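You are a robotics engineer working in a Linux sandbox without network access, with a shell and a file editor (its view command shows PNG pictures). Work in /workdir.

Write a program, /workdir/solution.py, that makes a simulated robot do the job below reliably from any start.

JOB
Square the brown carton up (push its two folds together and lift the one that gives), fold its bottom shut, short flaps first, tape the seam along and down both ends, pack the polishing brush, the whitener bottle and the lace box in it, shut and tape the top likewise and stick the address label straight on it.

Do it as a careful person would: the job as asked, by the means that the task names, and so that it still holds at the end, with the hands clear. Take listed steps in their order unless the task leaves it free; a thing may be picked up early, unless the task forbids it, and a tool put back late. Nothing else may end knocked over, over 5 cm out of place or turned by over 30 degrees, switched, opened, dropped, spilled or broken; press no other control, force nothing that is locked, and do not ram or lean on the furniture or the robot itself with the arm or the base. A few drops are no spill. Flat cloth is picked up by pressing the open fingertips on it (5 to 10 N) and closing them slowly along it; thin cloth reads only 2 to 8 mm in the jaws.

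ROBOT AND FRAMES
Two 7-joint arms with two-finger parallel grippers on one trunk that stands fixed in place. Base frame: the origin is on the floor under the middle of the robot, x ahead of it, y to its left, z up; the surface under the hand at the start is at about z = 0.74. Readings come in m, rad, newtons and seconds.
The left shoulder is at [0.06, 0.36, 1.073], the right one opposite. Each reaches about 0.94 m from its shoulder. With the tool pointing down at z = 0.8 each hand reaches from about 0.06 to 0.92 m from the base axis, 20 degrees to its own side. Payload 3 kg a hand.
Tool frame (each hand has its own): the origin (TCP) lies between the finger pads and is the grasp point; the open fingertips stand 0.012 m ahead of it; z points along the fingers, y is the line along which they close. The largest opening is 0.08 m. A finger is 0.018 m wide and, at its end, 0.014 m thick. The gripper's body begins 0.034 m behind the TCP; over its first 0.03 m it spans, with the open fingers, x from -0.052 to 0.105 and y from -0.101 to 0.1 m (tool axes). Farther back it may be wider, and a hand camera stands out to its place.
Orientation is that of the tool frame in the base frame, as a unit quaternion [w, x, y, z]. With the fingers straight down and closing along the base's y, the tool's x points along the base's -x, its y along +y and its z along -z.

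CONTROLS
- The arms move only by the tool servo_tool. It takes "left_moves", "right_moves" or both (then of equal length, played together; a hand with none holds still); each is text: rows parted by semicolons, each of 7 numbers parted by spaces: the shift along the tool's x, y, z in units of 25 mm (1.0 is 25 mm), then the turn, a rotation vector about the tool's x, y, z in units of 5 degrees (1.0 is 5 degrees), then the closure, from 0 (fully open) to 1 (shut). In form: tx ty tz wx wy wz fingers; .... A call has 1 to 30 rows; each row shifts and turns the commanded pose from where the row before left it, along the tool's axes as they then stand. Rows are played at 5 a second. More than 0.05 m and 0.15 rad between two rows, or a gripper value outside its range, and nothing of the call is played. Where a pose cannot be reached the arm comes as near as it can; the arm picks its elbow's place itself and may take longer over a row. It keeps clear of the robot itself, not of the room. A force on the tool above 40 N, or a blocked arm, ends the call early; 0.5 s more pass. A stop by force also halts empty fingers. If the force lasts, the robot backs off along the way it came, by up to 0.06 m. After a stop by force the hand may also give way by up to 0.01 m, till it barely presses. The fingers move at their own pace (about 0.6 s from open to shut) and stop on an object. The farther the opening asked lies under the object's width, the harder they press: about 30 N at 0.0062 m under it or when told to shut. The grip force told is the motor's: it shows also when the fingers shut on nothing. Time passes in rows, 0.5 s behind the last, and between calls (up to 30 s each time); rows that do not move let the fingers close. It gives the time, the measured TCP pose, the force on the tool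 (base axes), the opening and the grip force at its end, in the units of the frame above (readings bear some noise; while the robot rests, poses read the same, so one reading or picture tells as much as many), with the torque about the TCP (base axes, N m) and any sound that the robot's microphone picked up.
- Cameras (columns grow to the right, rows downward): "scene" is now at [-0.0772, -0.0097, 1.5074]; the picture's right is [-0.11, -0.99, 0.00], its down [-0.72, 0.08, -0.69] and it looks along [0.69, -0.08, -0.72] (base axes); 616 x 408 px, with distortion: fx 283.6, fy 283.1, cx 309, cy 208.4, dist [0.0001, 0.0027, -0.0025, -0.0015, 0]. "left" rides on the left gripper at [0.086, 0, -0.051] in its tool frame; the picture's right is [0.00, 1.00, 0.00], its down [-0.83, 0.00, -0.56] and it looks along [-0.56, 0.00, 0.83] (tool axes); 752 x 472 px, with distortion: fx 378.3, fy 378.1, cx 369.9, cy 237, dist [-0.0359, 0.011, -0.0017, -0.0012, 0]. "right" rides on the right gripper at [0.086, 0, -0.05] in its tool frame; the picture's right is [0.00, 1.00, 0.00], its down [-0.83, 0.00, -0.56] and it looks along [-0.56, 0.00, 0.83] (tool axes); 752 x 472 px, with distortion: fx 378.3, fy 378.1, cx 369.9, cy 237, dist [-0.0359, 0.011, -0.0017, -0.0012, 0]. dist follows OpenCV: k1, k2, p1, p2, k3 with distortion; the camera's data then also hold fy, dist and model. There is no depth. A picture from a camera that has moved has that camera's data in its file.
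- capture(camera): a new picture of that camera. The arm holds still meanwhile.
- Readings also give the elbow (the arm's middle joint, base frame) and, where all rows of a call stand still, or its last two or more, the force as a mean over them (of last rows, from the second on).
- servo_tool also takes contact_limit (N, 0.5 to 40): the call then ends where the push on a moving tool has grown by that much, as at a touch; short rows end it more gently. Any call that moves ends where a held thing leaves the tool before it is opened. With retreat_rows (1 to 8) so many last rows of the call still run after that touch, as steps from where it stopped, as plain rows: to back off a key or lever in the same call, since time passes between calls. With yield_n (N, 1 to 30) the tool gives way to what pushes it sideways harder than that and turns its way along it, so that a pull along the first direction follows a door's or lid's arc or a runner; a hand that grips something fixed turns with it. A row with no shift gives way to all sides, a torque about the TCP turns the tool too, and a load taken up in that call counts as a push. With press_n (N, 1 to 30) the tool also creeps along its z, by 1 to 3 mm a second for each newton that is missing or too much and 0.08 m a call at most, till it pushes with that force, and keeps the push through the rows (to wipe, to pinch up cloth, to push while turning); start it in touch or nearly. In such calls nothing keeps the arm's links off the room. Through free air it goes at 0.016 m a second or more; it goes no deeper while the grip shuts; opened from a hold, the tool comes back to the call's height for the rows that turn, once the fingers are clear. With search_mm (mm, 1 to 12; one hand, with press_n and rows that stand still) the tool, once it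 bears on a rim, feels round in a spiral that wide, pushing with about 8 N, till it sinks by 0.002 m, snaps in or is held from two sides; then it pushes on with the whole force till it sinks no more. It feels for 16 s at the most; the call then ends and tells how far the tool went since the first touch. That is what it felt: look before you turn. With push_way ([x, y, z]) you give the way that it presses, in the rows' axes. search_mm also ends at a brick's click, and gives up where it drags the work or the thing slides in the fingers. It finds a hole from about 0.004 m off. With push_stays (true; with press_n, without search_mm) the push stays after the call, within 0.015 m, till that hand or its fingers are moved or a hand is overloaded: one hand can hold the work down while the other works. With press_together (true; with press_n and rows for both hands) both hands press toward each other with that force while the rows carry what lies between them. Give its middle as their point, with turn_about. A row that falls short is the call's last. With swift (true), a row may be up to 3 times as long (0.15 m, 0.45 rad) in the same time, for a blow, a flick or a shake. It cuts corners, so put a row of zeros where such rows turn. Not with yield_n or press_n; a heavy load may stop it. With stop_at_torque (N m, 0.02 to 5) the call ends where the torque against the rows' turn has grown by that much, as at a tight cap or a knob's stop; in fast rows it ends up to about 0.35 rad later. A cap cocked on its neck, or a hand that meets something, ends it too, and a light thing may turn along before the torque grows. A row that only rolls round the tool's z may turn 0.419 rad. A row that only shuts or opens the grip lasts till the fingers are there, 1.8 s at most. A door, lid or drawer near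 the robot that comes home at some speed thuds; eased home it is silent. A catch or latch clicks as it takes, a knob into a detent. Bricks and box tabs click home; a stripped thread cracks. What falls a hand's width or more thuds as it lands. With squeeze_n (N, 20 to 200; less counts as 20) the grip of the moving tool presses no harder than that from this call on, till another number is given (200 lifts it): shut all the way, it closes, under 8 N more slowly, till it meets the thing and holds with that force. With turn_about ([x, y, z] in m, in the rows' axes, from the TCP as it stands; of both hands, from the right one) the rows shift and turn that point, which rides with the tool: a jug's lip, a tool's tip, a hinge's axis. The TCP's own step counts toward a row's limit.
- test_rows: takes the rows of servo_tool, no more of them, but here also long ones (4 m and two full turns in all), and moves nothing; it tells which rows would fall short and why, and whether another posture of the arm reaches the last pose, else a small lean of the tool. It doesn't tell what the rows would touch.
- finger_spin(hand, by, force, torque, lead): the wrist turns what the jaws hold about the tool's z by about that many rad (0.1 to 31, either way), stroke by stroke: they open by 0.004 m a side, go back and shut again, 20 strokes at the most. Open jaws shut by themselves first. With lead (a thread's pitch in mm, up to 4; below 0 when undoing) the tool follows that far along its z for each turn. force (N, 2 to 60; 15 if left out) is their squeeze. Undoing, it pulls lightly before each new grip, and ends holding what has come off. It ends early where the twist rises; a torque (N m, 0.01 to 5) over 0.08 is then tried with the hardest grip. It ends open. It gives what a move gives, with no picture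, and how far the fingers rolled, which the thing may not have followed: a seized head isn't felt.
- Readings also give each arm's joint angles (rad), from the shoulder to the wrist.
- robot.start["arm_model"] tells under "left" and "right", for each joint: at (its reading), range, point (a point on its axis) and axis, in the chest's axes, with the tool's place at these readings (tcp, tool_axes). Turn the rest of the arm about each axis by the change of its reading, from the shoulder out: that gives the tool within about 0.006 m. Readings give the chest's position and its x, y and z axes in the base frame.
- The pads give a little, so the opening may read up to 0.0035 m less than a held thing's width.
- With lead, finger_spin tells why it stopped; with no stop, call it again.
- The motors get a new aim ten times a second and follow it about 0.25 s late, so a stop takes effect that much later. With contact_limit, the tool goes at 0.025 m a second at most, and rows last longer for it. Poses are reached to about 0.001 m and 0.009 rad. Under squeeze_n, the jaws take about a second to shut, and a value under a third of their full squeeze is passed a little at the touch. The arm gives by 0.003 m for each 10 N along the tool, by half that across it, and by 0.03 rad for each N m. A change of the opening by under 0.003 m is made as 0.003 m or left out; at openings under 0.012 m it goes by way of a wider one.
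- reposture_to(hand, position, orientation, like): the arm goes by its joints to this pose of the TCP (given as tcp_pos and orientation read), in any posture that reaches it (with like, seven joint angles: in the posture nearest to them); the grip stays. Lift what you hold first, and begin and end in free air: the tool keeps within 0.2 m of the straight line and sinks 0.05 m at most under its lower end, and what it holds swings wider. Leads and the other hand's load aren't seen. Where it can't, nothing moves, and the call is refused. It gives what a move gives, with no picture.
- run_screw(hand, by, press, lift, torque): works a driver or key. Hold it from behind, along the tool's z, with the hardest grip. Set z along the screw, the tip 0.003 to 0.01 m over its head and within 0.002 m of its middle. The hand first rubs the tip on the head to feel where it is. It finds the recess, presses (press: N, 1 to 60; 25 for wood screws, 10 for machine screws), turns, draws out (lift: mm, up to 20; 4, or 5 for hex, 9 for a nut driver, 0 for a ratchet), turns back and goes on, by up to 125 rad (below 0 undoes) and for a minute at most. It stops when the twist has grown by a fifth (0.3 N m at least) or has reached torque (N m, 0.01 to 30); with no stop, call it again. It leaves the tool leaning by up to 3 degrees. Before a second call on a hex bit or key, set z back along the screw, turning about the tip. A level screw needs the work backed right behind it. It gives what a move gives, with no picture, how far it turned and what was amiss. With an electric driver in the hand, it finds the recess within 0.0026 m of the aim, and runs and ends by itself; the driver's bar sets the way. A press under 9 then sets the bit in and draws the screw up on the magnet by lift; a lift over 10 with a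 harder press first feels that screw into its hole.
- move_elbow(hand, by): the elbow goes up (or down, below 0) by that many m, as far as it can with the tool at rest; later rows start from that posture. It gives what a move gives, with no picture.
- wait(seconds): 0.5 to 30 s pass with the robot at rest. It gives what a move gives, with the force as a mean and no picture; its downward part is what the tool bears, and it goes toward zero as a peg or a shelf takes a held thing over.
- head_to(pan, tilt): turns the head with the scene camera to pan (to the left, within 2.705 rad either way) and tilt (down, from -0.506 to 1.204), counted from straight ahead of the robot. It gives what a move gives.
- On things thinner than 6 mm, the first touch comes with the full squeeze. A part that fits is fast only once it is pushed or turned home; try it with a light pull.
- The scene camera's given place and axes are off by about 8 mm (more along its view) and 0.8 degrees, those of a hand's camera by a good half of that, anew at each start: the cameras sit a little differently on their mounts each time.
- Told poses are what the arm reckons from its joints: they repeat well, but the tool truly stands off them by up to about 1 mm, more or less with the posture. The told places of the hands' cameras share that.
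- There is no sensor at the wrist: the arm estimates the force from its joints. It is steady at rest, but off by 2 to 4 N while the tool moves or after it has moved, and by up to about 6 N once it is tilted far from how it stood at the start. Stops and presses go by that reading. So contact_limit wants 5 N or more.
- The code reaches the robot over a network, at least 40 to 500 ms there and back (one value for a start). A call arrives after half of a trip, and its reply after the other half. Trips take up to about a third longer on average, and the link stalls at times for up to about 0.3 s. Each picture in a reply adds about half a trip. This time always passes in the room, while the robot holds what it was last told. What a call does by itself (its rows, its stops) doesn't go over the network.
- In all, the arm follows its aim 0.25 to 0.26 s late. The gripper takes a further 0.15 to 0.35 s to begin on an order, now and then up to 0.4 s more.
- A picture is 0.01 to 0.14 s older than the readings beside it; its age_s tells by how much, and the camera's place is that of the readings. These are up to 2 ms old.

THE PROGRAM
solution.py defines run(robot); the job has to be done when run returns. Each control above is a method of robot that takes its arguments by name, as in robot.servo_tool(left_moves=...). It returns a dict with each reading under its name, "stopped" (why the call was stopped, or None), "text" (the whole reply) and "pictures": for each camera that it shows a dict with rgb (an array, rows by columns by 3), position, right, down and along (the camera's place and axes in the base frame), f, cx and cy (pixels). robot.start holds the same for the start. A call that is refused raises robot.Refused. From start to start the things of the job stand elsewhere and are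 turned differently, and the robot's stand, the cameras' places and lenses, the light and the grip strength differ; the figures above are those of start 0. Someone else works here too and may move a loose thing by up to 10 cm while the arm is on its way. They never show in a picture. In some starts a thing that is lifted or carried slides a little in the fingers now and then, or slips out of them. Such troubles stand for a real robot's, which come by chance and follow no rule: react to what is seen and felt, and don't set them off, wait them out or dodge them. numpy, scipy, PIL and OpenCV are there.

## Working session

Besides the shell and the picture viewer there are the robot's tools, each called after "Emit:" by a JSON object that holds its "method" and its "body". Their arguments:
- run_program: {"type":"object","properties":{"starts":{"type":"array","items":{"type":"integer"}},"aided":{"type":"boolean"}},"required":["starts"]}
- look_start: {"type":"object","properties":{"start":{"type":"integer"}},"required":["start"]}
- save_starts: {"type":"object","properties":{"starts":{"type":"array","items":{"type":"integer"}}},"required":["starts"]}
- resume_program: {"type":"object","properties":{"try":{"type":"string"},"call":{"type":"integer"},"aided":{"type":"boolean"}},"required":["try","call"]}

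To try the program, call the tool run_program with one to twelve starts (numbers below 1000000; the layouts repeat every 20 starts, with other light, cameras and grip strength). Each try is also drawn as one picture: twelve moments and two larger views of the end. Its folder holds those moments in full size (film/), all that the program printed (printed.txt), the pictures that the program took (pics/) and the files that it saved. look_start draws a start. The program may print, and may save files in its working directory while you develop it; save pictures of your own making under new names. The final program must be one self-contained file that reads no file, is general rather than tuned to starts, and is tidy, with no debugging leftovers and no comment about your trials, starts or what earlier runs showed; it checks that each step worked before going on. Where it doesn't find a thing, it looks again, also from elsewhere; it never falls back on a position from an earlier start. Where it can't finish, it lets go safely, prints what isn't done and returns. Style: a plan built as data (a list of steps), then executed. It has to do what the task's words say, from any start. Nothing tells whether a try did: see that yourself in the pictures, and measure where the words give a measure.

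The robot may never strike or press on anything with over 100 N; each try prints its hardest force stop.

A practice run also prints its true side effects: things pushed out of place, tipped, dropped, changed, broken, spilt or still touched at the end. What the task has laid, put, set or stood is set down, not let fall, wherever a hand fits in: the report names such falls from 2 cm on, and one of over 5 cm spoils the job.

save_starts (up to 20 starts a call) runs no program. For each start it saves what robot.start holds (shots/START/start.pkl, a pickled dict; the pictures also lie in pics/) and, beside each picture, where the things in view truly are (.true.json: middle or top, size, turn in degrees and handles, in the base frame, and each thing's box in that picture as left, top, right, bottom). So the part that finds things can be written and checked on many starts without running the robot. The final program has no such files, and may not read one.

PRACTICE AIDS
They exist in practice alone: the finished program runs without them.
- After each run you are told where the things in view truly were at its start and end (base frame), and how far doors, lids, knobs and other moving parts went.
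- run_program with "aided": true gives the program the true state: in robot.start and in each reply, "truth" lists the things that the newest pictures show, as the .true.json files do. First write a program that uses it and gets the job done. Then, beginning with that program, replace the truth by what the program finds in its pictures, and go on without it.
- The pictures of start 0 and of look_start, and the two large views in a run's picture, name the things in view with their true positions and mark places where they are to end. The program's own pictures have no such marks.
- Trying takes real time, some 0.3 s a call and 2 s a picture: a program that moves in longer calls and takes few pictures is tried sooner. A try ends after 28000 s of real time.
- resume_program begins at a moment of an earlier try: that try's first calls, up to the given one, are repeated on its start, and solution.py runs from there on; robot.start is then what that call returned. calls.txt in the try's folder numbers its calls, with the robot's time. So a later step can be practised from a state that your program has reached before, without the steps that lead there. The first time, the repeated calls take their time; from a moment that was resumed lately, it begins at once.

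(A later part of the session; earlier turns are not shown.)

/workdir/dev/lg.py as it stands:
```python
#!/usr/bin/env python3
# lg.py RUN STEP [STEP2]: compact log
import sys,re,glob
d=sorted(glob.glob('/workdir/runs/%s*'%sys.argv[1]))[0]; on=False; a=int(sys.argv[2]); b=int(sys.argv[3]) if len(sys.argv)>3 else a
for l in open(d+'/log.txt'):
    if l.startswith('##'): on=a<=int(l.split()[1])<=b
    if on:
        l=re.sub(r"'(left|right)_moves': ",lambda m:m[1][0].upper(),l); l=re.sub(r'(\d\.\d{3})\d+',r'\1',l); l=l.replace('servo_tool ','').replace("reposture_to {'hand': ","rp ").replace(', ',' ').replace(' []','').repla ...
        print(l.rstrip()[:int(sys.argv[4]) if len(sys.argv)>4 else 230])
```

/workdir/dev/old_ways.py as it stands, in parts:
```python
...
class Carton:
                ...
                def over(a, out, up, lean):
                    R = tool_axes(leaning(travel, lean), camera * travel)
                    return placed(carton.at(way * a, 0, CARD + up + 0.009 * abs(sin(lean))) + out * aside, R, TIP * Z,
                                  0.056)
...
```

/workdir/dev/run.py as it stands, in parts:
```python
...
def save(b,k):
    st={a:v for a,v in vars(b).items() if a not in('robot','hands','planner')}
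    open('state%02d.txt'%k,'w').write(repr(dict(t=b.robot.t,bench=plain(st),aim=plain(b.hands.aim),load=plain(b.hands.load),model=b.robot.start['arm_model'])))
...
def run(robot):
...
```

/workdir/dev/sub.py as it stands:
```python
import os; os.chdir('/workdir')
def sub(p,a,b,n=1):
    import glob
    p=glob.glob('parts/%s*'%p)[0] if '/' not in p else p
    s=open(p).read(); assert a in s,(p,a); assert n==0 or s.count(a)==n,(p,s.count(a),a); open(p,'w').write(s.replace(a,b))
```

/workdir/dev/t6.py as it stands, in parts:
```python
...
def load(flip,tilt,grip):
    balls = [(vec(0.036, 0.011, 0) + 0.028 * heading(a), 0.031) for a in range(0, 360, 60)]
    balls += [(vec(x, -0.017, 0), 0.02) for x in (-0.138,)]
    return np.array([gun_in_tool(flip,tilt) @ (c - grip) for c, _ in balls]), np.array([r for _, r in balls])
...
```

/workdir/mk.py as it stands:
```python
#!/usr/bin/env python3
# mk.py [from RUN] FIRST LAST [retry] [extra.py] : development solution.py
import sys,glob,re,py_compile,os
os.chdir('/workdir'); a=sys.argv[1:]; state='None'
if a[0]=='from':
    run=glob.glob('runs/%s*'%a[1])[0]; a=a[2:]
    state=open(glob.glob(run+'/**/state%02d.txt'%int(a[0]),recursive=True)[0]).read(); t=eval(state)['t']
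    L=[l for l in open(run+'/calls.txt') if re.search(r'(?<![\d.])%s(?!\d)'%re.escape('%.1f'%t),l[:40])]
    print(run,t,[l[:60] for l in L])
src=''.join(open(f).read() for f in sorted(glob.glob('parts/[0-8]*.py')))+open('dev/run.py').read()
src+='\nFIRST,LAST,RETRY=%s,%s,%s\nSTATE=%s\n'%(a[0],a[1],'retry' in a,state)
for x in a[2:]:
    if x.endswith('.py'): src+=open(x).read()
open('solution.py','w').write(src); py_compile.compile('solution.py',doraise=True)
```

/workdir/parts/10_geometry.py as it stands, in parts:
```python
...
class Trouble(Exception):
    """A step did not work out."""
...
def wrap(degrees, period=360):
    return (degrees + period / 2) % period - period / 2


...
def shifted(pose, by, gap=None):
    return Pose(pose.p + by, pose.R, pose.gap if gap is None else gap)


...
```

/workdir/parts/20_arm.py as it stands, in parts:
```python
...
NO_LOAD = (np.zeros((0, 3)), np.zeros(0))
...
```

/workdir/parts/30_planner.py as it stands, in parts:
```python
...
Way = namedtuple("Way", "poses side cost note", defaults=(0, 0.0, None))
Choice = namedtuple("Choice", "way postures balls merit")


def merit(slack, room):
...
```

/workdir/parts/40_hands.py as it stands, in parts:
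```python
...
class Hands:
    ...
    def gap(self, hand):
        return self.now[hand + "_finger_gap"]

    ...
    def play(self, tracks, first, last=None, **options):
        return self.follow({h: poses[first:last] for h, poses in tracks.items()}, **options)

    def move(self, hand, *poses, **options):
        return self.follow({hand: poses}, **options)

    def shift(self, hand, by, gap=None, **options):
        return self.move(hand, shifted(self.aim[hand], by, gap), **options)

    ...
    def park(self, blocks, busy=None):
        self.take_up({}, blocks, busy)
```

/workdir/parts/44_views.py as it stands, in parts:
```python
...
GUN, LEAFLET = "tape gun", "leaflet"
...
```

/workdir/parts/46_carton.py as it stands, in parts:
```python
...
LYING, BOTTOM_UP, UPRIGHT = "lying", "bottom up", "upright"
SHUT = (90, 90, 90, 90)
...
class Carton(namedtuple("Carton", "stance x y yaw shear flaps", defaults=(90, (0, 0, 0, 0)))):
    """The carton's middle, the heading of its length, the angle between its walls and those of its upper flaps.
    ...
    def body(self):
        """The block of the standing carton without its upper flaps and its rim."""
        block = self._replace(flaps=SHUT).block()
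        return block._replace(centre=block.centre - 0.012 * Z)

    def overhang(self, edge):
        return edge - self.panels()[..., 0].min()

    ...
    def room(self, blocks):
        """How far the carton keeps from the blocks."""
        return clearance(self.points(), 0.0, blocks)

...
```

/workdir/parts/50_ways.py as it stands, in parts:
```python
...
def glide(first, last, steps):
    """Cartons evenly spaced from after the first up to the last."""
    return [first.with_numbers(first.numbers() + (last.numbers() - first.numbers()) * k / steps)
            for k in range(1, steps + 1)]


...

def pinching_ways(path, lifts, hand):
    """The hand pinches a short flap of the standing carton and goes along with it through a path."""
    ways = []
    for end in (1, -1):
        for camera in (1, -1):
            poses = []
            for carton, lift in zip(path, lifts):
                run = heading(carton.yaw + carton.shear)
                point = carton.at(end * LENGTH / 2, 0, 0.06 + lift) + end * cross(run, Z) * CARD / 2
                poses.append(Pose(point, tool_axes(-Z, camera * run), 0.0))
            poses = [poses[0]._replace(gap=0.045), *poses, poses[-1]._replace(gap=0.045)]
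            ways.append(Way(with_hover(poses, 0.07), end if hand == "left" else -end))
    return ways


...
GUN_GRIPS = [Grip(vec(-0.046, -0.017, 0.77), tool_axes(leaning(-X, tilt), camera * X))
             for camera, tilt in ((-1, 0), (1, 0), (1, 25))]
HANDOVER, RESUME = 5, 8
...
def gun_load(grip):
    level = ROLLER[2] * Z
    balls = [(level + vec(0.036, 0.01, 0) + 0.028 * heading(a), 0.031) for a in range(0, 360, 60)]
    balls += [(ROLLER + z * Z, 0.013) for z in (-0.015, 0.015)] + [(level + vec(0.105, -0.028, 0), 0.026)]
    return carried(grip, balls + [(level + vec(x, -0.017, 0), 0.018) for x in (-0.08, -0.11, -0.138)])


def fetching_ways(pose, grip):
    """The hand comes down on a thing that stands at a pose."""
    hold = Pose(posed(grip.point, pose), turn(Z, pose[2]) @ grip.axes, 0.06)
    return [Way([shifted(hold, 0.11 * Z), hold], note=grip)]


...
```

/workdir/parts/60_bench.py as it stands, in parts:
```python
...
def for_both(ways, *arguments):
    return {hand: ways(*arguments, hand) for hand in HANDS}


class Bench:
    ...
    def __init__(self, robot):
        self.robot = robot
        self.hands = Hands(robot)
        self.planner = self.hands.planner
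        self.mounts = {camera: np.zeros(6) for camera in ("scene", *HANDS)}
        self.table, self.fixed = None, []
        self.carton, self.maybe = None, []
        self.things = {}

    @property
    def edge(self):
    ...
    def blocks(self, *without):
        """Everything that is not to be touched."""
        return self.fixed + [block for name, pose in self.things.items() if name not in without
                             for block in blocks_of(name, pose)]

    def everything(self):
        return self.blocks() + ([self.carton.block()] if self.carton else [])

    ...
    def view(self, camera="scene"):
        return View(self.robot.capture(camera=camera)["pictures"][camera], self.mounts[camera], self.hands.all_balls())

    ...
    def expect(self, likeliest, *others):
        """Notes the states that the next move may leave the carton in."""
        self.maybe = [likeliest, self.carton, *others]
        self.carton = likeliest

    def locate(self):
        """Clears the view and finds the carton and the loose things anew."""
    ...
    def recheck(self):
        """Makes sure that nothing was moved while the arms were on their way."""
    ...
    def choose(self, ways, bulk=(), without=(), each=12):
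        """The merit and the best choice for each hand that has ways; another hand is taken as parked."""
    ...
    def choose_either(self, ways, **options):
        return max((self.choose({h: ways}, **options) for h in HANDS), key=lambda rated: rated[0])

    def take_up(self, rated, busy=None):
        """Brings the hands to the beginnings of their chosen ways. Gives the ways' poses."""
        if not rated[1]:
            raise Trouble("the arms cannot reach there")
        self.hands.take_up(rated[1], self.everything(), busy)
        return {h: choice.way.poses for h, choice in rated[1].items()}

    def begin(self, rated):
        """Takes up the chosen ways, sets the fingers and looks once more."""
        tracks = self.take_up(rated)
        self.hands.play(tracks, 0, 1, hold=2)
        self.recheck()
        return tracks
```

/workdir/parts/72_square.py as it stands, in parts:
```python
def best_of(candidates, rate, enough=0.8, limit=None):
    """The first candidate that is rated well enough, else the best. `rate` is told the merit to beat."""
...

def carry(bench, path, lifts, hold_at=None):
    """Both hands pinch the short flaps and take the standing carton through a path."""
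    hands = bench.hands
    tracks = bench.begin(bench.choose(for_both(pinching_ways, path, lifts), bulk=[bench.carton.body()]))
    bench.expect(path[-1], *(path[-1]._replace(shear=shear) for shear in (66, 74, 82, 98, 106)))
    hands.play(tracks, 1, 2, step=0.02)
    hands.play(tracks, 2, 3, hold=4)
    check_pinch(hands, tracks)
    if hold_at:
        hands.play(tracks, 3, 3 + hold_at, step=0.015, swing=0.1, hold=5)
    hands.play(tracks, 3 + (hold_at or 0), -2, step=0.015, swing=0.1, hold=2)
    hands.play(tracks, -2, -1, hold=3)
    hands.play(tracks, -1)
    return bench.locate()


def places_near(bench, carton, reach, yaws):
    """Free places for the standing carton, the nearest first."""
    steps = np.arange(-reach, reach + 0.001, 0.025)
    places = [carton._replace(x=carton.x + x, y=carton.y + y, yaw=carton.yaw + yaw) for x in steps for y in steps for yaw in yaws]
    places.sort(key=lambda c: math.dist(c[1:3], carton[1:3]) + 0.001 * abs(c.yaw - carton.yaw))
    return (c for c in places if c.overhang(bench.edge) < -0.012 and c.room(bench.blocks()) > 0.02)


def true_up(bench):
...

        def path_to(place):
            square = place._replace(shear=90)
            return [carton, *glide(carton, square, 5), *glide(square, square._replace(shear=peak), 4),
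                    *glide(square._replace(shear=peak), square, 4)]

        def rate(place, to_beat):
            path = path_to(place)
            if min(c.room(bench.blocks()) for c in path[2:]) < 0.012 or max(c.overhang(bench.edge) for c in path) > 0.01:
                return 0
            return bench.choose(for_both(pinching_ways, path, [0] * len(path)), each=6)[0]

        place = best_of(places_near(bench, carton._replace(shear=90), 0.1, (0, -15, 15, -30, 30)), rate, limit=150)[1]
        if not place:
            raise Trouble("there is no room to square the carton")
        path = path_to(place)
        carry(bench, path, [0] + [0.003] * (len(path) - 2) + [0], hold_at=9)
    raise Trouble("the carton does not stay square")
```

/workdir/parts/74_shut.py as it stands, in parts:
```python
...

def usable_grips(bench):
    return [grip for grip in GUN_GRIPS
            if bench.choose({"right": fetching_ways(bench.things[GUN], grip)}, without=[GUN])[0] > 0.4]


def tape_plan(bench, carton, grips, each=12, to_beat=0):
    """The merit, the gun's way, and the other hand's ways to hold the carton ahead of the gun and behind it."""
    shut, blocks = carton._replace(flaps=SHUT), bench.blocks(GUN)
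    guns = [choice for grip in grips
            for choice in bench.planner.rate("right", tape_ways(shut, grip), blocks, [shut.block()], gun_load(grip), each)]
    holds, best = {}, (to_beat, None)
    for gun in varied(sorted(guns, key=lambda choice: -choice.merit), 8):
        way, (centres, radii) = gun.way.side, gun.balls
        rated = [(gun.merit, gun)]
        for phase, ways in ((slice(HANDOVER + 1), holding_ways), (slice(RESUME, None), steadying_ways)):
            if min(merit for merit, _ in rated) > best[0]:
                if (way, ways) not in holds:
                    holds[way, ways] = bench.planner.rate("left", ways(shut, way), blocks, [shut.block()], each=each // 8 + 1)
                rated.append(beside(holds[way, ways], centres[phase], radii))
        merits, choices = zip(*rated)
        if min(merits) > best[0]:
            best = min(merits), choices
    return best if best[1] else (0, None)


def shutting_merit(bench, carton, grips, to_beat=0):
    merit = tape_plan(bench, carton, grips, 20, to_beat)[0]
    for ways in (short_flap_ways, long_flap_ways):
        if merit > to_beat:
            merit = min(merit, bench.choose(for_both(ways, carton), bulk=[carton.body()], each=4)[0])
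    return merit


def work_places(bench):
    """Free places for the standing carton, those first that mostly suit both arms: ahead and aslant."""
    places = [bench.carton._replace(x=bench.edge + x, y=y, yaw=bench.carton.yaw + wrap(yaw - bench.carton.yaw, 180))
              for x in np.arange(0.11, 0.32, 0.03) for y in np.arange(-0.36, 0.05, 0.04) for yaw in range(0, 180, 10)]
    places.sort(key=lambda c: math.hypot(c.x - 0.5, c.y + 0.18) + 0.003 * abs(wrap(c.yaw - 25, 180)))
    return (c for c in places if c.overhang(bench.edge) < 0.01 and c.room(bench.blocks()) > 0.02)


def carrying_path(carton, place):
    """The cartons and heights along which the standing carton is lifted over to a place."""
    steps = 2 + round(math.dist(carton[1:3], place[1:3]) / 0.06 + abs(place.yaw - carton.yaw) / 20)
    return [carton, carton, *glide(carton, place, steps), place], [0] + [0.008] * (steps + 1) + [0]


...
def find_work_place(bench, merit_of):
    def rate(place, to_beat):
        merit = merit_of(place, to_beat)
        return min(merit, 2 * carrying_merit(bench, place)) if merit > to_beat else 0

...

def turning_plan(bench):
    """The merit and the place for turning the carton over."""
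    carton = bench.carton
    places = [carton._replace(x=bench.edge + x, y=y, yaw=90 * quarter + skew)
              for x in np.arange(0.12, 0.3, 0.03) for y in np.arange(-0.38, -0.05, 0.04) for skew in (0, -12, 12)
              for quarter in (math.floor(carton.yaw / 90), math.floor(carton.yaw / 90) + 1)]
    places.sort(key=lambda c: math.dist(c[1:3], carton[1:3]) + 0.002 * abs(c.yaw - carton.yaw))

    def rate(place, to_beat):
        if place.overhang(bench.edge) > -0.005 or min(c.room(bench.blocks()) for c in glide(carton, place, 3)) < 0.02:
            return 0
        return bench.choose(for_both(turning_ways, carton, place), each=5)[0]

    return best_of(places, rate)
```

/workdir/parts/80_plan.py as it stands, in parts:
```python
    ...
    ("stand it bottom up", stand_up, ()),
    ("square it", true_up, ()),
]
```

```bash
cd /workdir; cat > /tmp/e.py <<'E'
exec(open('/workdir/dev/sub.py').read())
sub('72','''def carry(bench, path, lifts, hold_at=None):
    """Both hands pinch the short flaps and take the standing carton through a path."""
    hands = bench.hands
    tracks = bench.begin(bench.choose(for_both(pinching_ways, path, lifts), bulk=[bench.carton.body()]))
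    bench.expect(path[-1], *(path[-1]._replace(shear=shear) for shear in (66, 74, 82, 98, 106)))
''','''def carry(bench, rated, goal, hold_at=None):
    """Pinches short flaps of the standing carton and takes it along the chosen ways."""
    hands = bench.hands
    tracks = bench.begin(rated)
    bench.expect(goal, *(goal._replace(shear=shear) for shear in (66, 74, 82, 98, 106)))
''')
sub('72','''        def path_to(place):
            square = place._replace(shear=90)
            return [carton, *glide(carton, square, 5), *glide(square, square._replace(shear=peak), 4),
                    *glide(square._replace(shear=peak), square, 4)]

        def rate(place, to_beat):
            path = path_to(place)
            if min(c.room(bench.blocks()) for c in path[2:]) < 0.012 or max(c.overhang(bench.edge) for c in path) > 0.01:
                return 0
            return bench.choose(for_both(pinching_ways, path, [0] * len(path)), each=6)[0]

        place = best_of(places_near(bench, carton._replace(shear=90), 0.1, (0, -15, 15, -30, 30)), rate, limit=150)[1]
        if not place:
            raise Trouble("there is no room to square the carton")
        path = path_to(place)
        carry(bench, path, [0] + [0.003] * (len(path) - 2) + [0], hold_at=9)
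''','''        def plan(square, each):
            sheared = square._replace(shear=peak)
            path = [carton, *glide(carton, square, 5), *glide(square, sheared, 4), *glide(sheared, square, 4)]
            if min(c.room(bench.blocks()) for c in path[2:]) < 0.012 or max(c.overhang(bench.edge) for c in path) > 0.01:
                return 0, None
            return bench.choose(for_both(pinching_ways, path), bulk=[carton.body()], each=each)

        places = places_near(bench, carton._replace(shear=90), 0.1, (0, -15, 15, -30, 30))
        place = best_of(places, lambda place, to_beat: plan(place, 6)[0], limit=150)[1]
        if not place:
            raise Trouble("there is no room to square the carton")
        carry(bench, plan(place, THOROUGH), place, hold_at=9)
''')
sub('50','''def pinching_ways(path, lifts, hand):
    """The hand pinches a short flap of the standing carton and goes along with it through a path."""
    ways = []
''','''def pinching_ways(path, hand):
    """The hand pinches a short flap of the standing carton and goes along with it through a path."""
    lifts = [0] + [0.003] * (len(path) - 2) + [0]
    ways = []
''')
sub('30','''Choice = namedtuple("Choice", "way postures balls merit")
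''','''Choice = namedtuple("Choice", "way postures balls merit")
THOROUGH = 60
''')
sub('60','''        self.things = {}

''','''        self.things, self.held = {}, {}

''')
s=open('parts/74_shut.py').read()
a=s.index('def carrying_path'); b=s.index('def turning_plan')
s=s[:a]+'''def carrying_plan(bench, place, each):
    """One hand draws the empty carton to a place by a short flap."""
    carton = bench.carton
    steps = 2 + round(math.dist(carton[1:3], place[1:3]) / 0.06 + abs(place.yaw - carton.yaw) / 20)
    path = [carton, *glide(carton, place, steps)]
    if min(c.room(bench.blocks()) for c in path[1:]) < 0.012:
        return 0, None
    return bench.choose_either(pinching_ways(path, "left"), bulk=[carton.body()], each=each)


def move_to_work_place(bench, merit_of):
    """Brings the standing carton to where the arms can do the coming work on it."""
    def rate(place, to_beat):
        merit = merit_of(bench, place, to_beat)
        return min(merit, 2 * carrying_plan(bench, place, 4)[0]) if merit > to_beat else 0

    for enough in (0.8, 0.4, 0.3, 0.2):
        if merit_of(bench, bench.carton, 0, THOROUGH) > enough:
            return
        place = best_of(work_places(bench), rate, 0.85, limit=400)[1]
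        if not place:
            break
        carry(bench, carrying_plan(bench, place, THOROUGH), place)
    raise Trouble("there is no place to work on the carton")


def take(bench, hand, name, grip, load, gap):
    """Picks a thing up from the table."""
    hands = bench.hands
    tracks = bench.begin(bench.choose({hand: fetching_ways(bench.things[name], grip)}, without=[name], each=THOROUGH))
    hands.play(tracks, 1, step=0.015, hold=1)
    hands.grip({hand: 0}, hold=4)
    if abs(hands.gap(hand) - gap) > 0.005:
        raise Trouble(f"the {hand} hand missed the {name}")
    bench.held[hand], hands.load[hand] = (name, grip, bench.things.pop(name)), load
    hands.shift(hand, 0.11 * Z, step=0.015)


def put_back(bench, hand):
    """Sets what a hand holds down where it was taken from."""
    hands = bench.hands
    name, grip, pose = bench.held[hand]
    hover, hold = bench.take_up(bench.choose({hand: fetching_ways(pose, grip)}, each=THOROUGH))[hand]
    hands.move(hand, shifted(hold, 0.02 * Z, 0), step=0.015)
    hands.move(hand, hold._replace(gap=0), step=0.004, hold=1)
    hands.grip({hand: hold.gap})
    del bench.held[hand]
    bench.things[name], hands.load[hand] = pose, NO_LOAD
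    hands.move(hand, hover, step=0.025)


def press_down(bench, choice):
    """The left hand comes down on the carton's top while the right one stays where it is."""
    hands = bench.hands
    hands.grip({"left": choice.way.poses[0].gap})
    hover, touch = bench.take_up((choice.merit, {"left": choice}), busy="right")["left"]
    hands.move("left", shifted(touch, -0.004 * Z), step=0.008, hold=1)
    return hover


def tape_seam(bench):
    hands, carton = bench.hands, bench.carton
    merit, choices = tape_plan(bench, carton, THOROUGH)
    if not choices:
        raise Trouble("the tape gun cannot be led over the carton")
    gun, ahead, behind = choices
    take(bench, "right", GUN, gun.way.note, gun_load(gun.way.note), 0.022)
    tracks = bench.take_up((merit, {"right": gun}))
    bench.recheck()
    hover = press_down(bench, ahead)
    bench.expect(carton._replace(flaps=SHUT))
    hands.play(tracks, 1, 2, step=0.02)
    hands.play(tracks, 2, 3, step=0.005, hold=1)
    hands.play(tracks, 3, 4, step=0.006)
    hands.play(tracks, 4, HANDOVER + 1, step=0.008, swing=0.05)
    hands.move("left", hover, step=0.02)
    hands.park(bench.everything(), busy="right")
    hands.play(tracks, HANDOVER + 1, RESUME + 1, step=0.008, swing=0.05)
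    hover = press_down(bench, behind)
    hands.play(tracks, RESUME + 1, -3, step=0.008, swing=0.05)
    hands.play(tracks, -3, -2, step=0.006, hold=1)
    hands.play(tracks, -2, step=0.02)
    hands.move("left", hover, step=0.02)
    put_back(bench, "right")
    bench.locate()


'''+s[b:]
s=s.replace('''def usable_grips(bench):
    return [grip for grip in GUN_GRIPS
            if bench.choose({"right": fetching_ways(bench.things[GUN], grip)}, without=[GUN])[0] > 0.4]


def tape_plan(bench, carton, grips, each=12, to_beat=0):''','''def tape_plan(bench, carton, each, to_beat=0):''')
s=s.replace('''    guns = [choice for grip in grips
''','''    guns = [choice for grip in bench.usable_grips(GUN, "right", GUN_GRIPS)
''')
s=s.replace('''def shutting_merit(bench, carton, grips, to_beat=0):
    merit = tape_plan(bench, carton, grips, 20, to_beat)[0]''','''def shutting_merit(bench, carton, to_beat, each=20):
    merit = tape_plan(bench, carton, each, to_beat)[0]''').replace("bulk=[carton.body()], each=4)[0])\n    return merit","bulk=[carton.body()], each=each // 5)[0])\n    return merit")
s=s.replace('''def turning_plan(bench):
    """The merit and the place for turning the carton over."""
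    carton = bench.carton
''','''def turn_over(bench):
    hands, carton = bench.hands, bench.carton
    if carton.stance == UPRIGHT:
        return
''')
s=s[:s.index('    def rate(place, to_beat):\n        if place.overhang')]+'''    def plan(place, each):
        if place.overhang(bench.edge) > -0.005 or min(c.room(bench.blocks()) for c in glide(carton, place, 3)) < 0.02:
            return 0, None
        return bench.choose(for_both(turning_ways, carton, place), each=each)

    place = best_of(places, lambda place, to_beat: plan(place, 5)[0])[1]
    if not place:
        raise Trouble("there is no room to turn the carton over")
    tracks = bench.begin(plan(place, THOROUGH))
    bench.expect(Carton(UPRIGHT, place.x, place.y, place.yaw))
    hands.play(tracks, 1, 2, step=0.02)
    hands.play(tracks, 2, 3, step=0.004, hold=2)
    hands.play(tracks, 3, 7, step=0.012, swing=0.06, hold=1)
    bench.view()
    hands.play(tracks, 7, 11, step=0.015, swing=0.08, hold=1)
    bench.view()
    hands.play(tracks, 11, 16, step=0.015, swing=0.08, hold=1)
    bench.view()
    hands.play(tracks, 16, 17, step=0.012, swing=0.08)
    hands.play(tracks, 17, 18, step=0.004, hold=1)
    hands.play(tracks, 18, 19, step=0.005)
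    hands.play(tracks, 19, step=0.02)
    if bench.locate().stance != UPRIGHT:
        raise Trouble("the carton was not turned over")
'''
open('parts/74_shut.py','w').write(s)
sub('60','''    def take_up(self, rated, busy=None):''','''    def usable_grips(self, name, hand, grips):
        """Those of the grips with which the hand can pick a thing up where it stands."""
        key = (name, hand, *self.things[name])
        if key not in self.grips:
            self.grips[key] = [grip for grip in grips if self.choose(
                {hand: fetching_ways(self.things[name], grip)}, without=[name], each=THOROUGH)[0] > 0.4]
        return self.grips[key]

    def take_up(self, rated, busy=None):''')
sub('60','self.things, self.held = {}, {}','self.things, self.held, self.grips = {}, {}, {}')
sub('80','''    ("square it", true_up, ()),
''','''    ("square it", true_up, ()),
    ("bring it within reach", move_to_work_place, (shutting_merit,)),
    ("fold the bottom's short flaps", fold_short_flaps, ()),
    ("fold the bottom's long flaps", fold_long_flaps, ()),
    ("tape the bottom", tape_seam, ()),
    ("turn the carton over", turn_over, ()),
''')
sub('dev/run.py',"if a not in('robot','hands','planner')","if a not in('robot','hands','planner','grips')")
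E
python3 /tmp/e.py && ./mk.py from 034 5 8
```

```text
runs/034_start5 182.7 ['73 182.7 s reposture_to\n']
```

Emit:
{"method": "resume_program", "body": {"try": "034_start5", "call": 74, "aided": true}}

```text
start 5: the program ran to its end; ended at 408 s after 62 calls; force stops 0; side effects: none; picture: runs/035_start5/film.png
truly, at the start (base frame, m): brown carton middle [0.514, -0.248, 0.742], turned -89.0 degrees; polishing brush middle [0.385, -0.021, 0.759], turned -164.0 degrees; brown carton inside top [0.469, -0.249, 0.828], turned -89.0 degrees; whitener bottle middle [0.37, 0.09, 0.775], turned -24.0 degrees; lace box middle [0.462, 0.131, 0.755], turned 178.0 degrees; address label middle [0.523, -0.015, 0.815], turned -87.0 degrees; label feeder middle [0.549, -0.013, 0.777], turned -87.0 degrees; brown carton back bottom flap middle [0.423, -0.42, 0.752], turned to 0.0 degrees (shut 90.0, open 0.0); brown carton front bottom flap middle [0.42, -0.25, 0.742], turned to 0.0 degrees (shut 90.0, open 0.0); brown carton left bottom flap middle [0.423, -0.215, 0.749], turned to 0.0 degrees (shut 90.0, open 0.0); brown carton back wall middle [0.517, -0.418, 0.752], turned to 178.0 degrees (shut 90.0, open 0.0); brown carton left wall middle [0.513, -0.213, 0.749], turned to 2.0 degrees (shut 90.0, open 0.0); brown carton back top flap middle [0.61, -0.416, 0.752], turned to 0.0 degrees (shut 90.0, open 0.0); brown carton front top flap middle [0.608, -0.247, 0.742], turned to 0.0 degrees (shut 90.0, open 0.0); brown carton left top flap middle [0.603, -0.212, 0.749], turned to 0.0 degrees (shut 90.0, open 0.0); steel rod middle [0.505, 0.302, 0.762], turned 0.0 degrees
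truly, at the end (base frame, m): brown carton middle [0.395, -0.276, 0.876], turned -66.0 degrees; polishing brush middle [0.385, -0.021, 0.759], turned -164.0 degrees; whitener bottle middle [0.37, 0.09, 0.775], turned -24.0 degrees; lace box middle [0.462, 0.131, 0.755], turned 178.0 degrees; address label middle [0.523, -0.015, 0.815], turned -87.0 degrees; brown carton front bottom flap middle [0.424, -0.263, 0.956], turned to 48.0 degrees (shut 90.0, open 0.0); brown carton right bottom flap middle [0.509, -0.316, 0.919], turned to 96.2 degrees (shut 90.0, open 0.0); brown carton back bottom flap middle [0.526, -0.225, 0.955], turned to 49.4 degrees (shut 90.0, open 0.0); brown carton right wall middle [0.525, -0.356, 0.876], turned to 87.7 degrees (shut 90.0, open 0.0); brown carton left bottom flap middle [0.442, -0.173, 0.918], turned to 96.3 degrees (shut 90.0, open 0.0); brown carton back wall middle [0.556, -0.212, 0.876], turned to 92.3 degrees (shut 90.0, open 0.0); brown carton left wall middle [0.427, -0.133, 0.876], turned to 87.7 degrees (shut 90.0, open 0.0); brown carton right top flap middle [0.525, -0.355, 0.787], turned to 0.5 degrees (shut 90.0, open 0.0); brown carton front top flap middle [0.395, -0.276, 0.783], turned to -0.3 degrees (shut 90.0, open 0.0); steel rod middle [0.505, 0.404, 0.762], turned 0.0 degrees; steel rod middle [0.505, 0.37, 0.762], turned 0.0 degrees
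truly, parts that move: brown carton back bottom flap turns from 90 (shut) to 0 (open) degrees: 0 at the start, -5.3 to 85.9 on the way, 49.4 at the end; brown carton front bottom flap turns from 90 (shut) to 0 (open) degrees: 0 at the start, -1.2 to 83.9 on the way, 48 at the end; brown carton left bottom flap turns from 90 (shut) to 0 (open) degrees: 0 at the start, -0.9 to 159 on the way, 96.3 at the end; brown carton back wall turns from 90 (shut) to 0 (open) degrees: 178 at the start, 45 to 178 on the way, 92.3 at the end; brown carton left wall turns from 90 (shut) to 0 (open) degrees: 2 at the start, 2 to 135 on the way, 87.7 at the end; brown carton back top flap turns from 90 (shut) to 0 (open) degrees: 0 at the start, -3.2 to 2.1 on the way, 1.8 at the end; brown carton front top flap turns from 90 (shut) to 0 (open) degrees: 0 at the start, -0.5 to 3 on the way, -0.3 at the end; brown carton left top flap turns from 90 (shut) to 0 (open) degrees: 0 at the start, -1.4 to 0 on the way, -1.3 at the end
5 bring it within reach t=339 real 198 cpu 110 bottom up 0.4773 -0.2420 yaw -61.7 sh 79.6 fl [4. 2. 1. 1.] | [0.397, -0.271, 0.876] -62.0/90 LW=80
6 fold the bottom's shor t=371 real 23 cpu 2 bottom up 0.4742 -0.2385 yaw -65.7 sh 86.3 fl [  3. 101.  -1. 102.] | [0.399, -0.274, 0.876] -66.0/90 RBF=104 LBF=104 LW=88
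7 fold the bottom's long t=408 real 23 cpu 2 bottom up 0.4733 -0.2424 yaw -66.0 sh 86.5 fl [48. 90. 51. 89.] | [0.395, -0.276, 0.876] -66.0/90 FBF=48 RBF=96 BBF=49 LBF=96 LW=88
```

```bash
cd /workdir; tail -4 runs/034_start5/calls.txt | cut -c1-100
```

```text
71 178.9 s reposture_to
72 180.9 s reposture_to
73 182.7 s reposture_to
74 183.0 s capture
```

```bash
cd /workdir; dev/lg.py 035 5 5 200; head -3 runs/035_start5/calls.txt; tail -2 runs/035_start5/calls.txt
```

```text
## 5 bring it within reach
214.0 rp 'left'} l p[.420 .399 1.2] F[-.3 .9 1.0] g44.7/0 r p[.42 -.400 1.200] F[-.8 1.0 -.6] g44.7/0
215.7 rp 'right'} l p[.419 .400 1.199] F[.3 .0 1.7] g44.7/0 r p[.436 -.171 1.056] F[1.2 .1 1.4] g44.7/0
217.1 {R3} l p[.420 .399 1.199] F[.3 .1 1.9] g44.7/0 r p[.436 -.171 1.056] F[1.2 .1 1.5] g44.7/0
217.1 capture 'scene'} [.44 -.323 .876] -53.0/90 LW=90
219.8 {R4} l p[.419 .399 1.2] F[.2 .4 1.2] g44.7/0 r p[.436 -.170 .987] F[-1.3 .6 -.8] g44.7/0
222.1 {R5} l p[.42 .399 1.199] F[-.1 .2 .9] g44.7/0 r p[.436 -.171 .986] F[-1.6 -.3 -.4] g3.4/45
227.5 {R23} l p[.420 .399 1.199] F[-.8 .0 .3] g44.7/0 r p[.577 -.201 .987] F[-1.0 .3 .1] g3.4/44
229.4 {R4} l p[.42 .399 1.199] F[-.8 .1 .3] g44.7/0 r p[.577 -.201 .987] F[-.6 1.2 .4] g45.2/0
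23.5 {R2} l p[.420 .399 1.199] F[-.5 .1 .7] g44.7/0 r p[.577 -.201 1.057] F[-.1 .5 -.4] g45.2/0
231.5 rp 'left'} l p[.42 .399 1.199] F[-.6 .1 .7] g44.7/0 r p[.577 -.201 1.057] F[.4 .1 .1] g45.2/0
234.1 rp 'right'} l p[.420 .399 1.199] F[.4 -.3 -.1] g44.7/0 r p[.419 -.399 1.199] F[.6 -.6 .4] g45.2/0
234.1 capture 'scene'} [.467 -.244 .876] -116.0/90 LW=65
265.4 rp 'left'} l p[.420 .399 1.199] F[.4 -.5 .0] g44.7/0 r p[.42 -.399 1.199] F[-.7 .1 -.1] g45.2/0
268.8 rp 'right'} l p[.420 .4 1.199] F[.7 -.5 .4] g44.7/0 r p[.575 -.201 1.056] F[.9 .2 -.7] g45.2/0
27.1 {R3} l p[.42 .399 1.199] F[.6 -.6 .4] g44.7/0 r p[.575 -.202 1.056] F[.9 .1 -.5] g45.2/0
27.1 capture 'scene'} [.467 -.244 .876] -116.0/90 LW=65
272.8 {R4} l p[.42 .399 1.199] F[-.5 .8 .9] g44.7/0 r p[.575 -.202 .986] F[.5 .1 1.8] g45.2/0
275.2 {R5} l p[.42 .399 1.199] F[-.4 .8 .9] g44.7/0 r p[.575 -.201 .986] F[-.3 .2 1.6] g3.4/45
278.7 {R14} l p[.42 .399 1.199] F[.1 .7 -.1] g44.7/0 r p[.454 -.133 .987] F[.2 .7 -.4] g3.4/45
28.7 {R4} l p[.42 .399 1.199] F[.1 .8 -.2] g44.7/0 r p[.454 -.134 .987] F[.3 -.4 -.1] g44.7/0
281.8 {R2} l p[.420 .399 1.199] F[-.1 .1 .2] g44.7/0 r p[.454 -.134 1.057] F[-1.1 1.2 -.6] g44.7/0
282.7 rp 'left'} l p[.42 .399 1.199] F[-.3 .2 .2] g44.7/0 r p[.454 -.134 1.057] F[-1.2 1.6 -.5] g44.7/0
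285.5 rp 'right'} l p[.42 .399 1.199] F[.2 .2 -.1] g44.7/0 r p[.465 -.271 1.134] F[1.3 -.5 .7] g44.7/0
288.2 rp 'right'} l p[.420 .399 1.199] F[.6 .7 .7] g44.7/0 r p[.419 -.400 1.200] F[-1.2 .5 .3] g44.7/0
288.2 capture 'scene'} [.396 -.257 .876] -76.0/90 LW=79
321.1 rp 'left'} l p[.526 .166 1.160] F[.0 -.4 .4] g44.7/0 r p[.42 -.399 1.200] F[-1.5 1.0 -.9] g44.7/0
322.9 rp 'left'} l p[.455 -.132 1.056] F[.9 .6 .4] g44.7/0 r p[.419 -.400 1.200] F[.1 .8 -.7] g44.7/0
325.0 {L3} l p[.455 -.133 1.056] F[.9 .5 .1] g44.7/0 r p[.419 -.400 1.200] F[.6 .8 -.4] g44.7/0
325.0 capture 'scene'} [.396 -.257 .876] -76.0/90 LW=79
327.6 {L4} l p[.455 -.133 .986] F[.3 .1 1.4] g44.7/0 r p[.419 -.400 1.200] F[.5 .8 -.5] g44.7/0
33.0 {L5} l p[.456 -.133 .986] F[.4 .1 .0] g3.4/45 r p[.419 -.400 1.200] F[.6 .8 -.4] g44.7/0
331.7 {L5} l p[.423 -.134 .987] F[-.1 .8 -.1] g3.4/45 r p[.419 -.400 1.200] F[.4 .7 -.5] g44.7/0
333.8 {L4} l p[.423 -.134 .987] F[.1 .6 .0] g45.0/0 r p[.419 -.400 1.200] F[.5 .7 -.6] g44.7/0
335.0 {L2} l p[.422 -.134 1.057] F[.7 .5 .2] g45.0/0 r p[.419 -.400 1.200] F[.1 -1.0 -.8] g44.7/0
337.6 rp 'left'} l p[.512 .158 1.154] F[-.6 .5 -.3] g45.0/0 r p[.419 -.400 1.200] F[-1.9 -.5 -.7] g44.7/0
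339.4 rp 'left'} l p[.419 .399 1.199] F[1.5 .0 .2] g45.0/0 r p[.420 -.399 1.200] F[-1.0 .7 .4] g44.7/0
339.4 capture 'scene'} [.397 -.271 .876] -62.0/90 LW=80
1 2.2 s reposture_to
2 3.7 s reposture_to
3 5.0 s head_to
135 407.6 s reposture_to
136 407.8 s capture
```

```bash
cd /workdir; cat > /tmp/e.py <<'E'
exec(open('/workdir/dev/sub.py').read())
sub('74','''    """One hand draws the empty carton to a place by a short flap."""''','''    """The empty carton is drawn to a place by its short flaps; it takes both hands while it can still shear."""''')
sub('74','''    return bench.choose_either(pinching_ways(path, "left"), bulk=[carton.body()], each=each)
''','''    ways = for_both(pinching_ways, path)
    if carton.stance == UPRIGHT:
        return bench.choose_either(ways["left"], bulk=[carton.body()], each=each)
    return bench.choose(ways, bulk=[carton.body()], each=each)
''')
sub('74','''    places = [bench.carton._replace(x=bench.edge + x, y=y, yaw=bench.carton.yaw + wrap(yaw - bench.carton.yaw, 180))
''','''    places = [bench.carton._replace(x=bench.edge + x, y=y, yaw=bench.carton.yaw + wrap(yaw - bench.carton.yaw, 180), shear=90)
''')
E
python3 /tmp/e.py && ./mk.py from 034 5 9
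```

```text
runs/034_start5 182.7 ['73 182.7 s reposture_to\n']
```

Emit:
{"method": "resume_program", "body": {"try": "034_start5", "call": 74, "aided": true}}

```text
start 5: the program ran to its end; ended at 424 s after 89 calls; force stops 0; side effects: none; picture: runs/036_start5/film.png
truly, at the start (base frame, m): brown carton middle [0.514, -0.248, 0.742], turned -89.0 degrees; polishing brush middle [0.385, -0.021, 0.759], turned -164.0 degrees; brown carton inside top [0.469, -0.249, 0.828], turned -89.0 degrees; whitener bottle middle [0.37, 0.09, 0.775], turned -24.0 degrees; lace box middle [0.462, 0.131, 0.755], turned 178.0 degrees; address label middle [0.523, -0.015, 0.815], turned -87.0 degrees; label feeder middle [0.549, -0.013, 0.777], turned -87.0 degrees; brown carton back bottom flap middle [0.423, -0.42, 0.752], turned to 0.0 degrees (shut 90.0, open 0.0); brown carton front bottom flap middle [0.42, -0.25, 0.742], turned to 0.0 degrees (shut 90.0, open 0.0); brown carton left bottom flap middle [0.423, -0.215, 0.749], turned to 0.0 degrees (shut 90.0, open 0.0); brown carton back wall middle [0.517, -0.418, 0.752], turned to 178.0 degrees (shut 90.0, open 0.0); brown carton left wall middle [0.513, -0.213, 0.749], turned to 2.0 degrees (shut 90.0, open 0.0); brown carton back top flap middle [0.61, -0.416, 0.752], turned to 0.0 degrees (shut 90.0, open 0.0); brown carton front top flap middle [0.608, -0.247, 0.742], turned to 0.0 degrees (shut 90.0, open 0.0); brown carton left top flap middle [0.603, -0.212, 0.749], turned to 0.0 degrees (shut 90.0, open 0.0); steel rod middle [0.505, 0.302, 0.762], turned 0.0 degrees
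truly, at the end (base frame, m): brown carton middle [0.262, -0.48, 0.876], turned -109.0 degrees; polishing brush middle [0.385, -0.021, 0.759], turned -164.0 degrees; brown carton inside top [0.344, -0.508, 0.921], turned -109.0 degrees; whitener bottle middle [0.37, 0.09, 0.775], turned -24.0 degrees; lace box middle [0.462, 0.131, 0.755], turned 178.0 degrees; address label middle [0.523, -0.015, 0.815], turned -87.0 degrees; brown carton back bottom flap middle [0.395, -0.532, 0.957], turned to 46.3 degrees (shut 90.0, open 0.0); brown carton left bottom flap middle [0.367, -0.436, 0.922], turned to 91.8 degrees (shut 90.0, open 0.0); brown carton front bottom flap middle [0.289, -0.49, 0.959], turned to 42.1 degrees (shut 90.0, open 0.0); brown carton left wall middle [0.383, -0.396, 0.876], turned to 87.7 degrees (shut 90.0, open 0.0); brown carton right bottom flap middle [0.319, -0.587, 0.922], turned to 92.2 degrees (shut 90.0, open 0.0); brown carton back wall middle [0.424, -0.542, 0.876], turned to 92.3 degrees (shut 90.0, open 0.0); brown carton left top flap middle [0.383, -0.395, 0.787], turned to -1.2 degrees (shut 90.0, open 0.0); brown carton back top flap middle [0.424, -0.542, 0.783], turned to 1.0 degrees (shut 90.0, open 0.0); steel rod middle [0.505, 0.404, 0.762], turned 0.0 degrees; steel rod middle [0.505, 0.37, 0.762], turned 0.0 degrees
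truly, parts that move: brown carton back bottom flap turns from 90 (shut) to 0 (open) degrees: 0 at the start, -0.9 to 84.8 on the way, 46.3 at the end; brown carton front bottom flap turns from 90 (shut) to 0 (open) degrees: 0 at the start, 0 to 85.6 on the way, 42.1 at the end; brown carton left bottom flap turns from 90 (shut) to 0 (open) degrees: 0 at the start, 0 to 153.5 on the way, 91.8 at the end; brown carton back wall turns from 90 (shut) to 0 (open) degrees: 178 at the start, 89.2 to 178 on the way, 92.3 at the end; brown carton left wall turns from 90 (shut) to 0 (open) degrees: 2 at the start, 2 to 90.8 on the way, 87.7 at the end; brown carton back top flap turns from 90 (shut) to 0 (open) degrees: 0 at the start, 0 to 6.4 on the way, 1 at the end; brown carton front top flap turns from 90 (shut) to 0 (open) degrees: 0 at the start, -1.5 to 1.4 on the way, 0.6 at the end; brown carton left top flap turns from 90 (shut) to 0 (open) degrees: 0 at the start, -1.3 to 0 on the way, -1.2 at the end
5 bring it within reach t=240 real 71 cpu 31 bottom up 0.5144 -0.2389 yaw -140.8 sh 89.6 fl [2. 4. 3. 4.] | [0.458, -0.173, 0.876] -140.0/90 LW=90
6 fold the bottom's shor t=280 real 31 cpu 2 bottom up 0.5140 -0.2399 yaw -138.7 sh 90.9 fl [  0. 102.   2. 104.] | [0.457, -0.175, 0.876] -139.0/90 RBF=93 LBF=92 LW=90
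7 fold the bottom's long t=317 real 29 cpu 2 bottom up 0.5128 -0.2403 yaw -139.2 sh 90.3 fl [46. 88. 51. 91.] | [0.458, -0.176, 0.876] -139.0/90 RBF=92 BBF=49 FBF=44 LBF=92 LW=90
FAILED 8 tape the bottom Trouble('the carton is not to be made out') ['tape_seam:1635', 'locate:1204']
8 tape the bottom t=422 real 111 cpu 4 bottom up 0.5128 -0.2403 yaw -139.2 sh 90.3 fl [90 90 90 90] | [0.262, -0.48, 0.876] -109.0/90 BBF=46 LBF=92 FBF=42 LW=88 RBF=92
```

```bash
cd /workdir; dev/lg.py 036 8 8 260
```

```text
## 8 tape the bottom
321.2 rp 'right'} l p[.420 .399 1.199] F[.3 .3 .5] g.0/35 r p[.558 -.461 1.053] F[-.9 .8 .3] g.0/35
323.1 rp 'right'} l p[.420 .399 1.199] F[.2 .2 -.1] g.0/35 r p[.533 -.675 .879] F[-.6 2.5 .1] g.0/35
325.1 {R3} l p[.420 .399 1.199] F[.3 .3 -.2] g.0/35 r p[.534 -.674 .879] F[-.1 2.6 .8] g59.8/0
325.1 capture 'scene'} [.458 -.176 .876] -139.0/90 RBF=92 BBF=49
328.9 {R9} l p[.420 .399 1.199] F[.3 .1 -.3] g.0/35 r p[.534 -.674 .769] F[.9 2.7 .4] g59.8/0
331.2 {R5} l p[.420 .399 1.199] F[.2 .1 -.3] g.0/34 r p[.534 -.674 .769] F[.5 2.1 -.9] g22.1/46
333.6 {R8} l p[.421 .399 1.199] F[.7 .3 .2] g.0/35 r p[.534 -.674 .879] F[-.1 2.1 -3.0] g22.1/45
335.7 rp 'right'} l p[.421 .398 1.199] F[1.0 .7 1.3] g.0/35 r p[.670 -.667 1.269] F[-2.0 5.0 -4.6] g22.1/45
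337.9 rp 'right'} l p[.420 .399 1.199] F[.2 1.0 .2] g.0/35 r p[.668 -.446 1.455] F[-2.8 2.1 -2.7] g22.1/45
34.2 rp 'right'} l p[.420 .399 1.199] F[.7 .8 .3] g.0/35 r p[.673 -.322 1.404] F[-2.8 -2.2 -2.8] g22.1/45
342.4 rp 'right'} l p[.420 .399 1.199] F[-.3 .5 .3] g.0/35 r p[.661 -.112 1.157] F[-1.9 -4.1 -1.8] g22.1/45
342.4 capture 'scene'} [.458 -.176 .876] -139.0/90 LBF=92 FBF=44 BBF=49 LW=90 RBF=92
346.3 {L4} l p[.42 .399 1.199] F[.3 1.0 .4] g79.6/0 r p[.661 -.112 1.157] F[-1.6 -3.5 -2.1] g22.1/45
349.0 rp 'left'} l p[.581 .120 1.163] F[-.5 .2 -.1] g79.6/0 r p[.660 -.112 1.157] F[-2.0 -2.6 -3.5] g22.1/45
351.6 rp 'left'} l p[.447 -.283 1.026] F[.1 1.1 -.1] g79.6/0 r p[.661 -.112 1.158] F[-1.4 -4.8 -2.5] g22.1/45
355.0 {L13} l p[.446 -.285 .952] F[.0 4.4 33.9] g79.0/0 r p[.660 -.111 1.158] F[-1.4 -4.8 -2.5] g22.1/45
357.0 {R6} l p[.446 -.285 .951] F[.3 2.8 32.5] g79.0/0 r p[.645 -.125 1.056] F[-.9 -3.8 -4.2] g22.1/45
359.3 {R8} l p[.446 -.285 .951] F[-.4 3.3 32.7] g79.0/0 r p[.624 -.143 1.057] F[3.5 .2 -4.0] g22.4/45
362.0 {R10} l p[.446 -.285 .951] F[-.5 2.8 32.6] g79.0/0 r p[.624 -.143 1.114] F[4.9 .2 -1.4] g22.4/44 ['heard: rip rip']
365.1 {R12} l p[.444 -.286 .950] F[-.9 -1.7 3.7] g79.3/0 r p[.565 -.193 1.123] F[7.0 5.7 -3.9] g28.1/45
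367.6 {L5} l p[.446 -.284 1.025] F[.3 1.5 -.4] g79.6/0 r p[.563 -.196 1.121] F[-1.2 -3.4 -2.2] g22.1/45
37.0 rp 'left'} l p[.37 -.005 .944] F[.4 -1.0 .4] g79.6/0 r p[.563 -.196 1.121] F[-.8 -3.2 -4.3] g22.1/45
372.9 rp 'left'} l p[.420 .398 1.199] F[.1 .5 .6] g79.6/0 r p[.563 -.196 1.121] F[-1.8 -3.4 -3.2] g22.1/45
379.1 {R27} l p[.420 .399 1.199] F[.4 -.1 -.5] g79.6/0 r p[.410 -.328 1.105] F[-2.2 -2.3 -3.1] g22.1/45
382.1 {L4} l p[.420 .400 1.199] F[-.5 -.9 -.1] g.0/31 r p[.410 -.327 1.105] F[-1.6 -2.3 -2.9] g22.1/45
384.1 rp 'left'} l p[.557 .127 1.135] F[-1.1 .6 .2] g.0/31 r p[.410 -.328 1.105] F[-1.7 -2.6 -2.6] g22.1/45
386.0 rp 'left'} l p[.549 -.121 .992] F[.4 .6 .5] g.0/31 r p[.410 -.328 1.105] F[-1.1 -2.1 -5.1] g22.1/45
388.4 {L8} l p[.548 -.121 .939] F[1.0 .7 .5] g.0/31 r p[.410 -.327 1.105] F[-1.2 -2.3 -4.7] g22.1/45
391.9 {R14} l p[.549 -.121 .939] F[.3 -.1 .3] g.0/31 r p[.335 -.393 1.077] F[-2.4 -2.3 -1.6] g22.1/45
394.8 {R11} l p[.549 -.121 .939] F[.4 .4 .7] g.0/31 r p[.335 -.391 1.020] F[1.6 1.4 14.1] g22.1/45 ['heard: snap']
397.5 {R9} l p[.549 -.121 .938] F[-.9 .3 .8] g.0/31 r p[.305 -.419 1.159] F[-1.8 -4.7 -3.3] g22.1/45
398.8 {L3} l p[.549 -.120 .992] F[-.2 1.5 -1.2] g.0/31 r p[.305 -.419 1.159] F[-1.2 -5.0 -3.5] g22.1/45
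40.9 rp 'left'} l p[.557 .127 1.133] F[-.2 -.8 .5] g.0/31 r p[.305 -.419 1.159] F[-1.4 -3.8 -3.9] g22.1/45
402.8 rp 'left'} l p[.419 .400 1.200] F[.3 .1 .7] g.0/31 r p[.305 -.418 1.159] F[-.5 -3.9 -3.1] g22.1/45
406.4 rp 'right'} l p[.420 .4 1.200] F[.4 .5 -.1] g.0/31 r p[.509 -.481 1.106] F[-3.4 -.7 -1.8] g22.1/45
41.2 rp 'right'} l p[.420 .399 1.200] F[-.2 .0 .3] g.0/31 r p[.534 -.674 .879] F[-2.0 3.1 -5.0] g22.1/45
412.3 {R6} l p[.420 .399 1.200] F[1.0 .1 .4] g.0/30 r p[.534 -.674 .788] F[-.1 3.1 -3.4] g22.1/44
414.2 {R6} l p[.42 .4 1.200] F[.9 .2 .4] g.0/30 r p[.534 -.674 .770] F[-1.0 2.4 -2.7] g22.1/45
416.1 {R4} l p[.42 .400 1.200] F[1.0 .2 .3] g.0/31 r p[.534 -.674 .770] F[.8 1.8 .6] g6.1/0
417.9 {R5} l p[.420 .399 1.200] F[1.0 -.3 .0] g.0/31 r p[.534 -.674 .879] F[-.9 1.3 -.8] g6.1/0
419.9 rp 'right'} l p[.42 .400 1.200] F[.8 .4 -.4] g.0/31 r p[.560 -.464 1.059] F[-1.6 1.1 -.1] g6.1/0
421.8 rp 'right'} l p[.420 .4 1.200] F[.3 .8 -.4] g.0/31 r p[.419 -.399 1.199] F[-.4 .7 -1.0] g6.1/0
421.8 capture 'scene'} [.262 -.48 .876] -109.0/90 BBF=46 LBF=92 FBF=42 LW=88 RBF=92
421.8 capture 'scene'} [.262 -.48 .876] -109.0/90 BBF=46 LBF=92 FBF=42 LW=88 RBF=92
```

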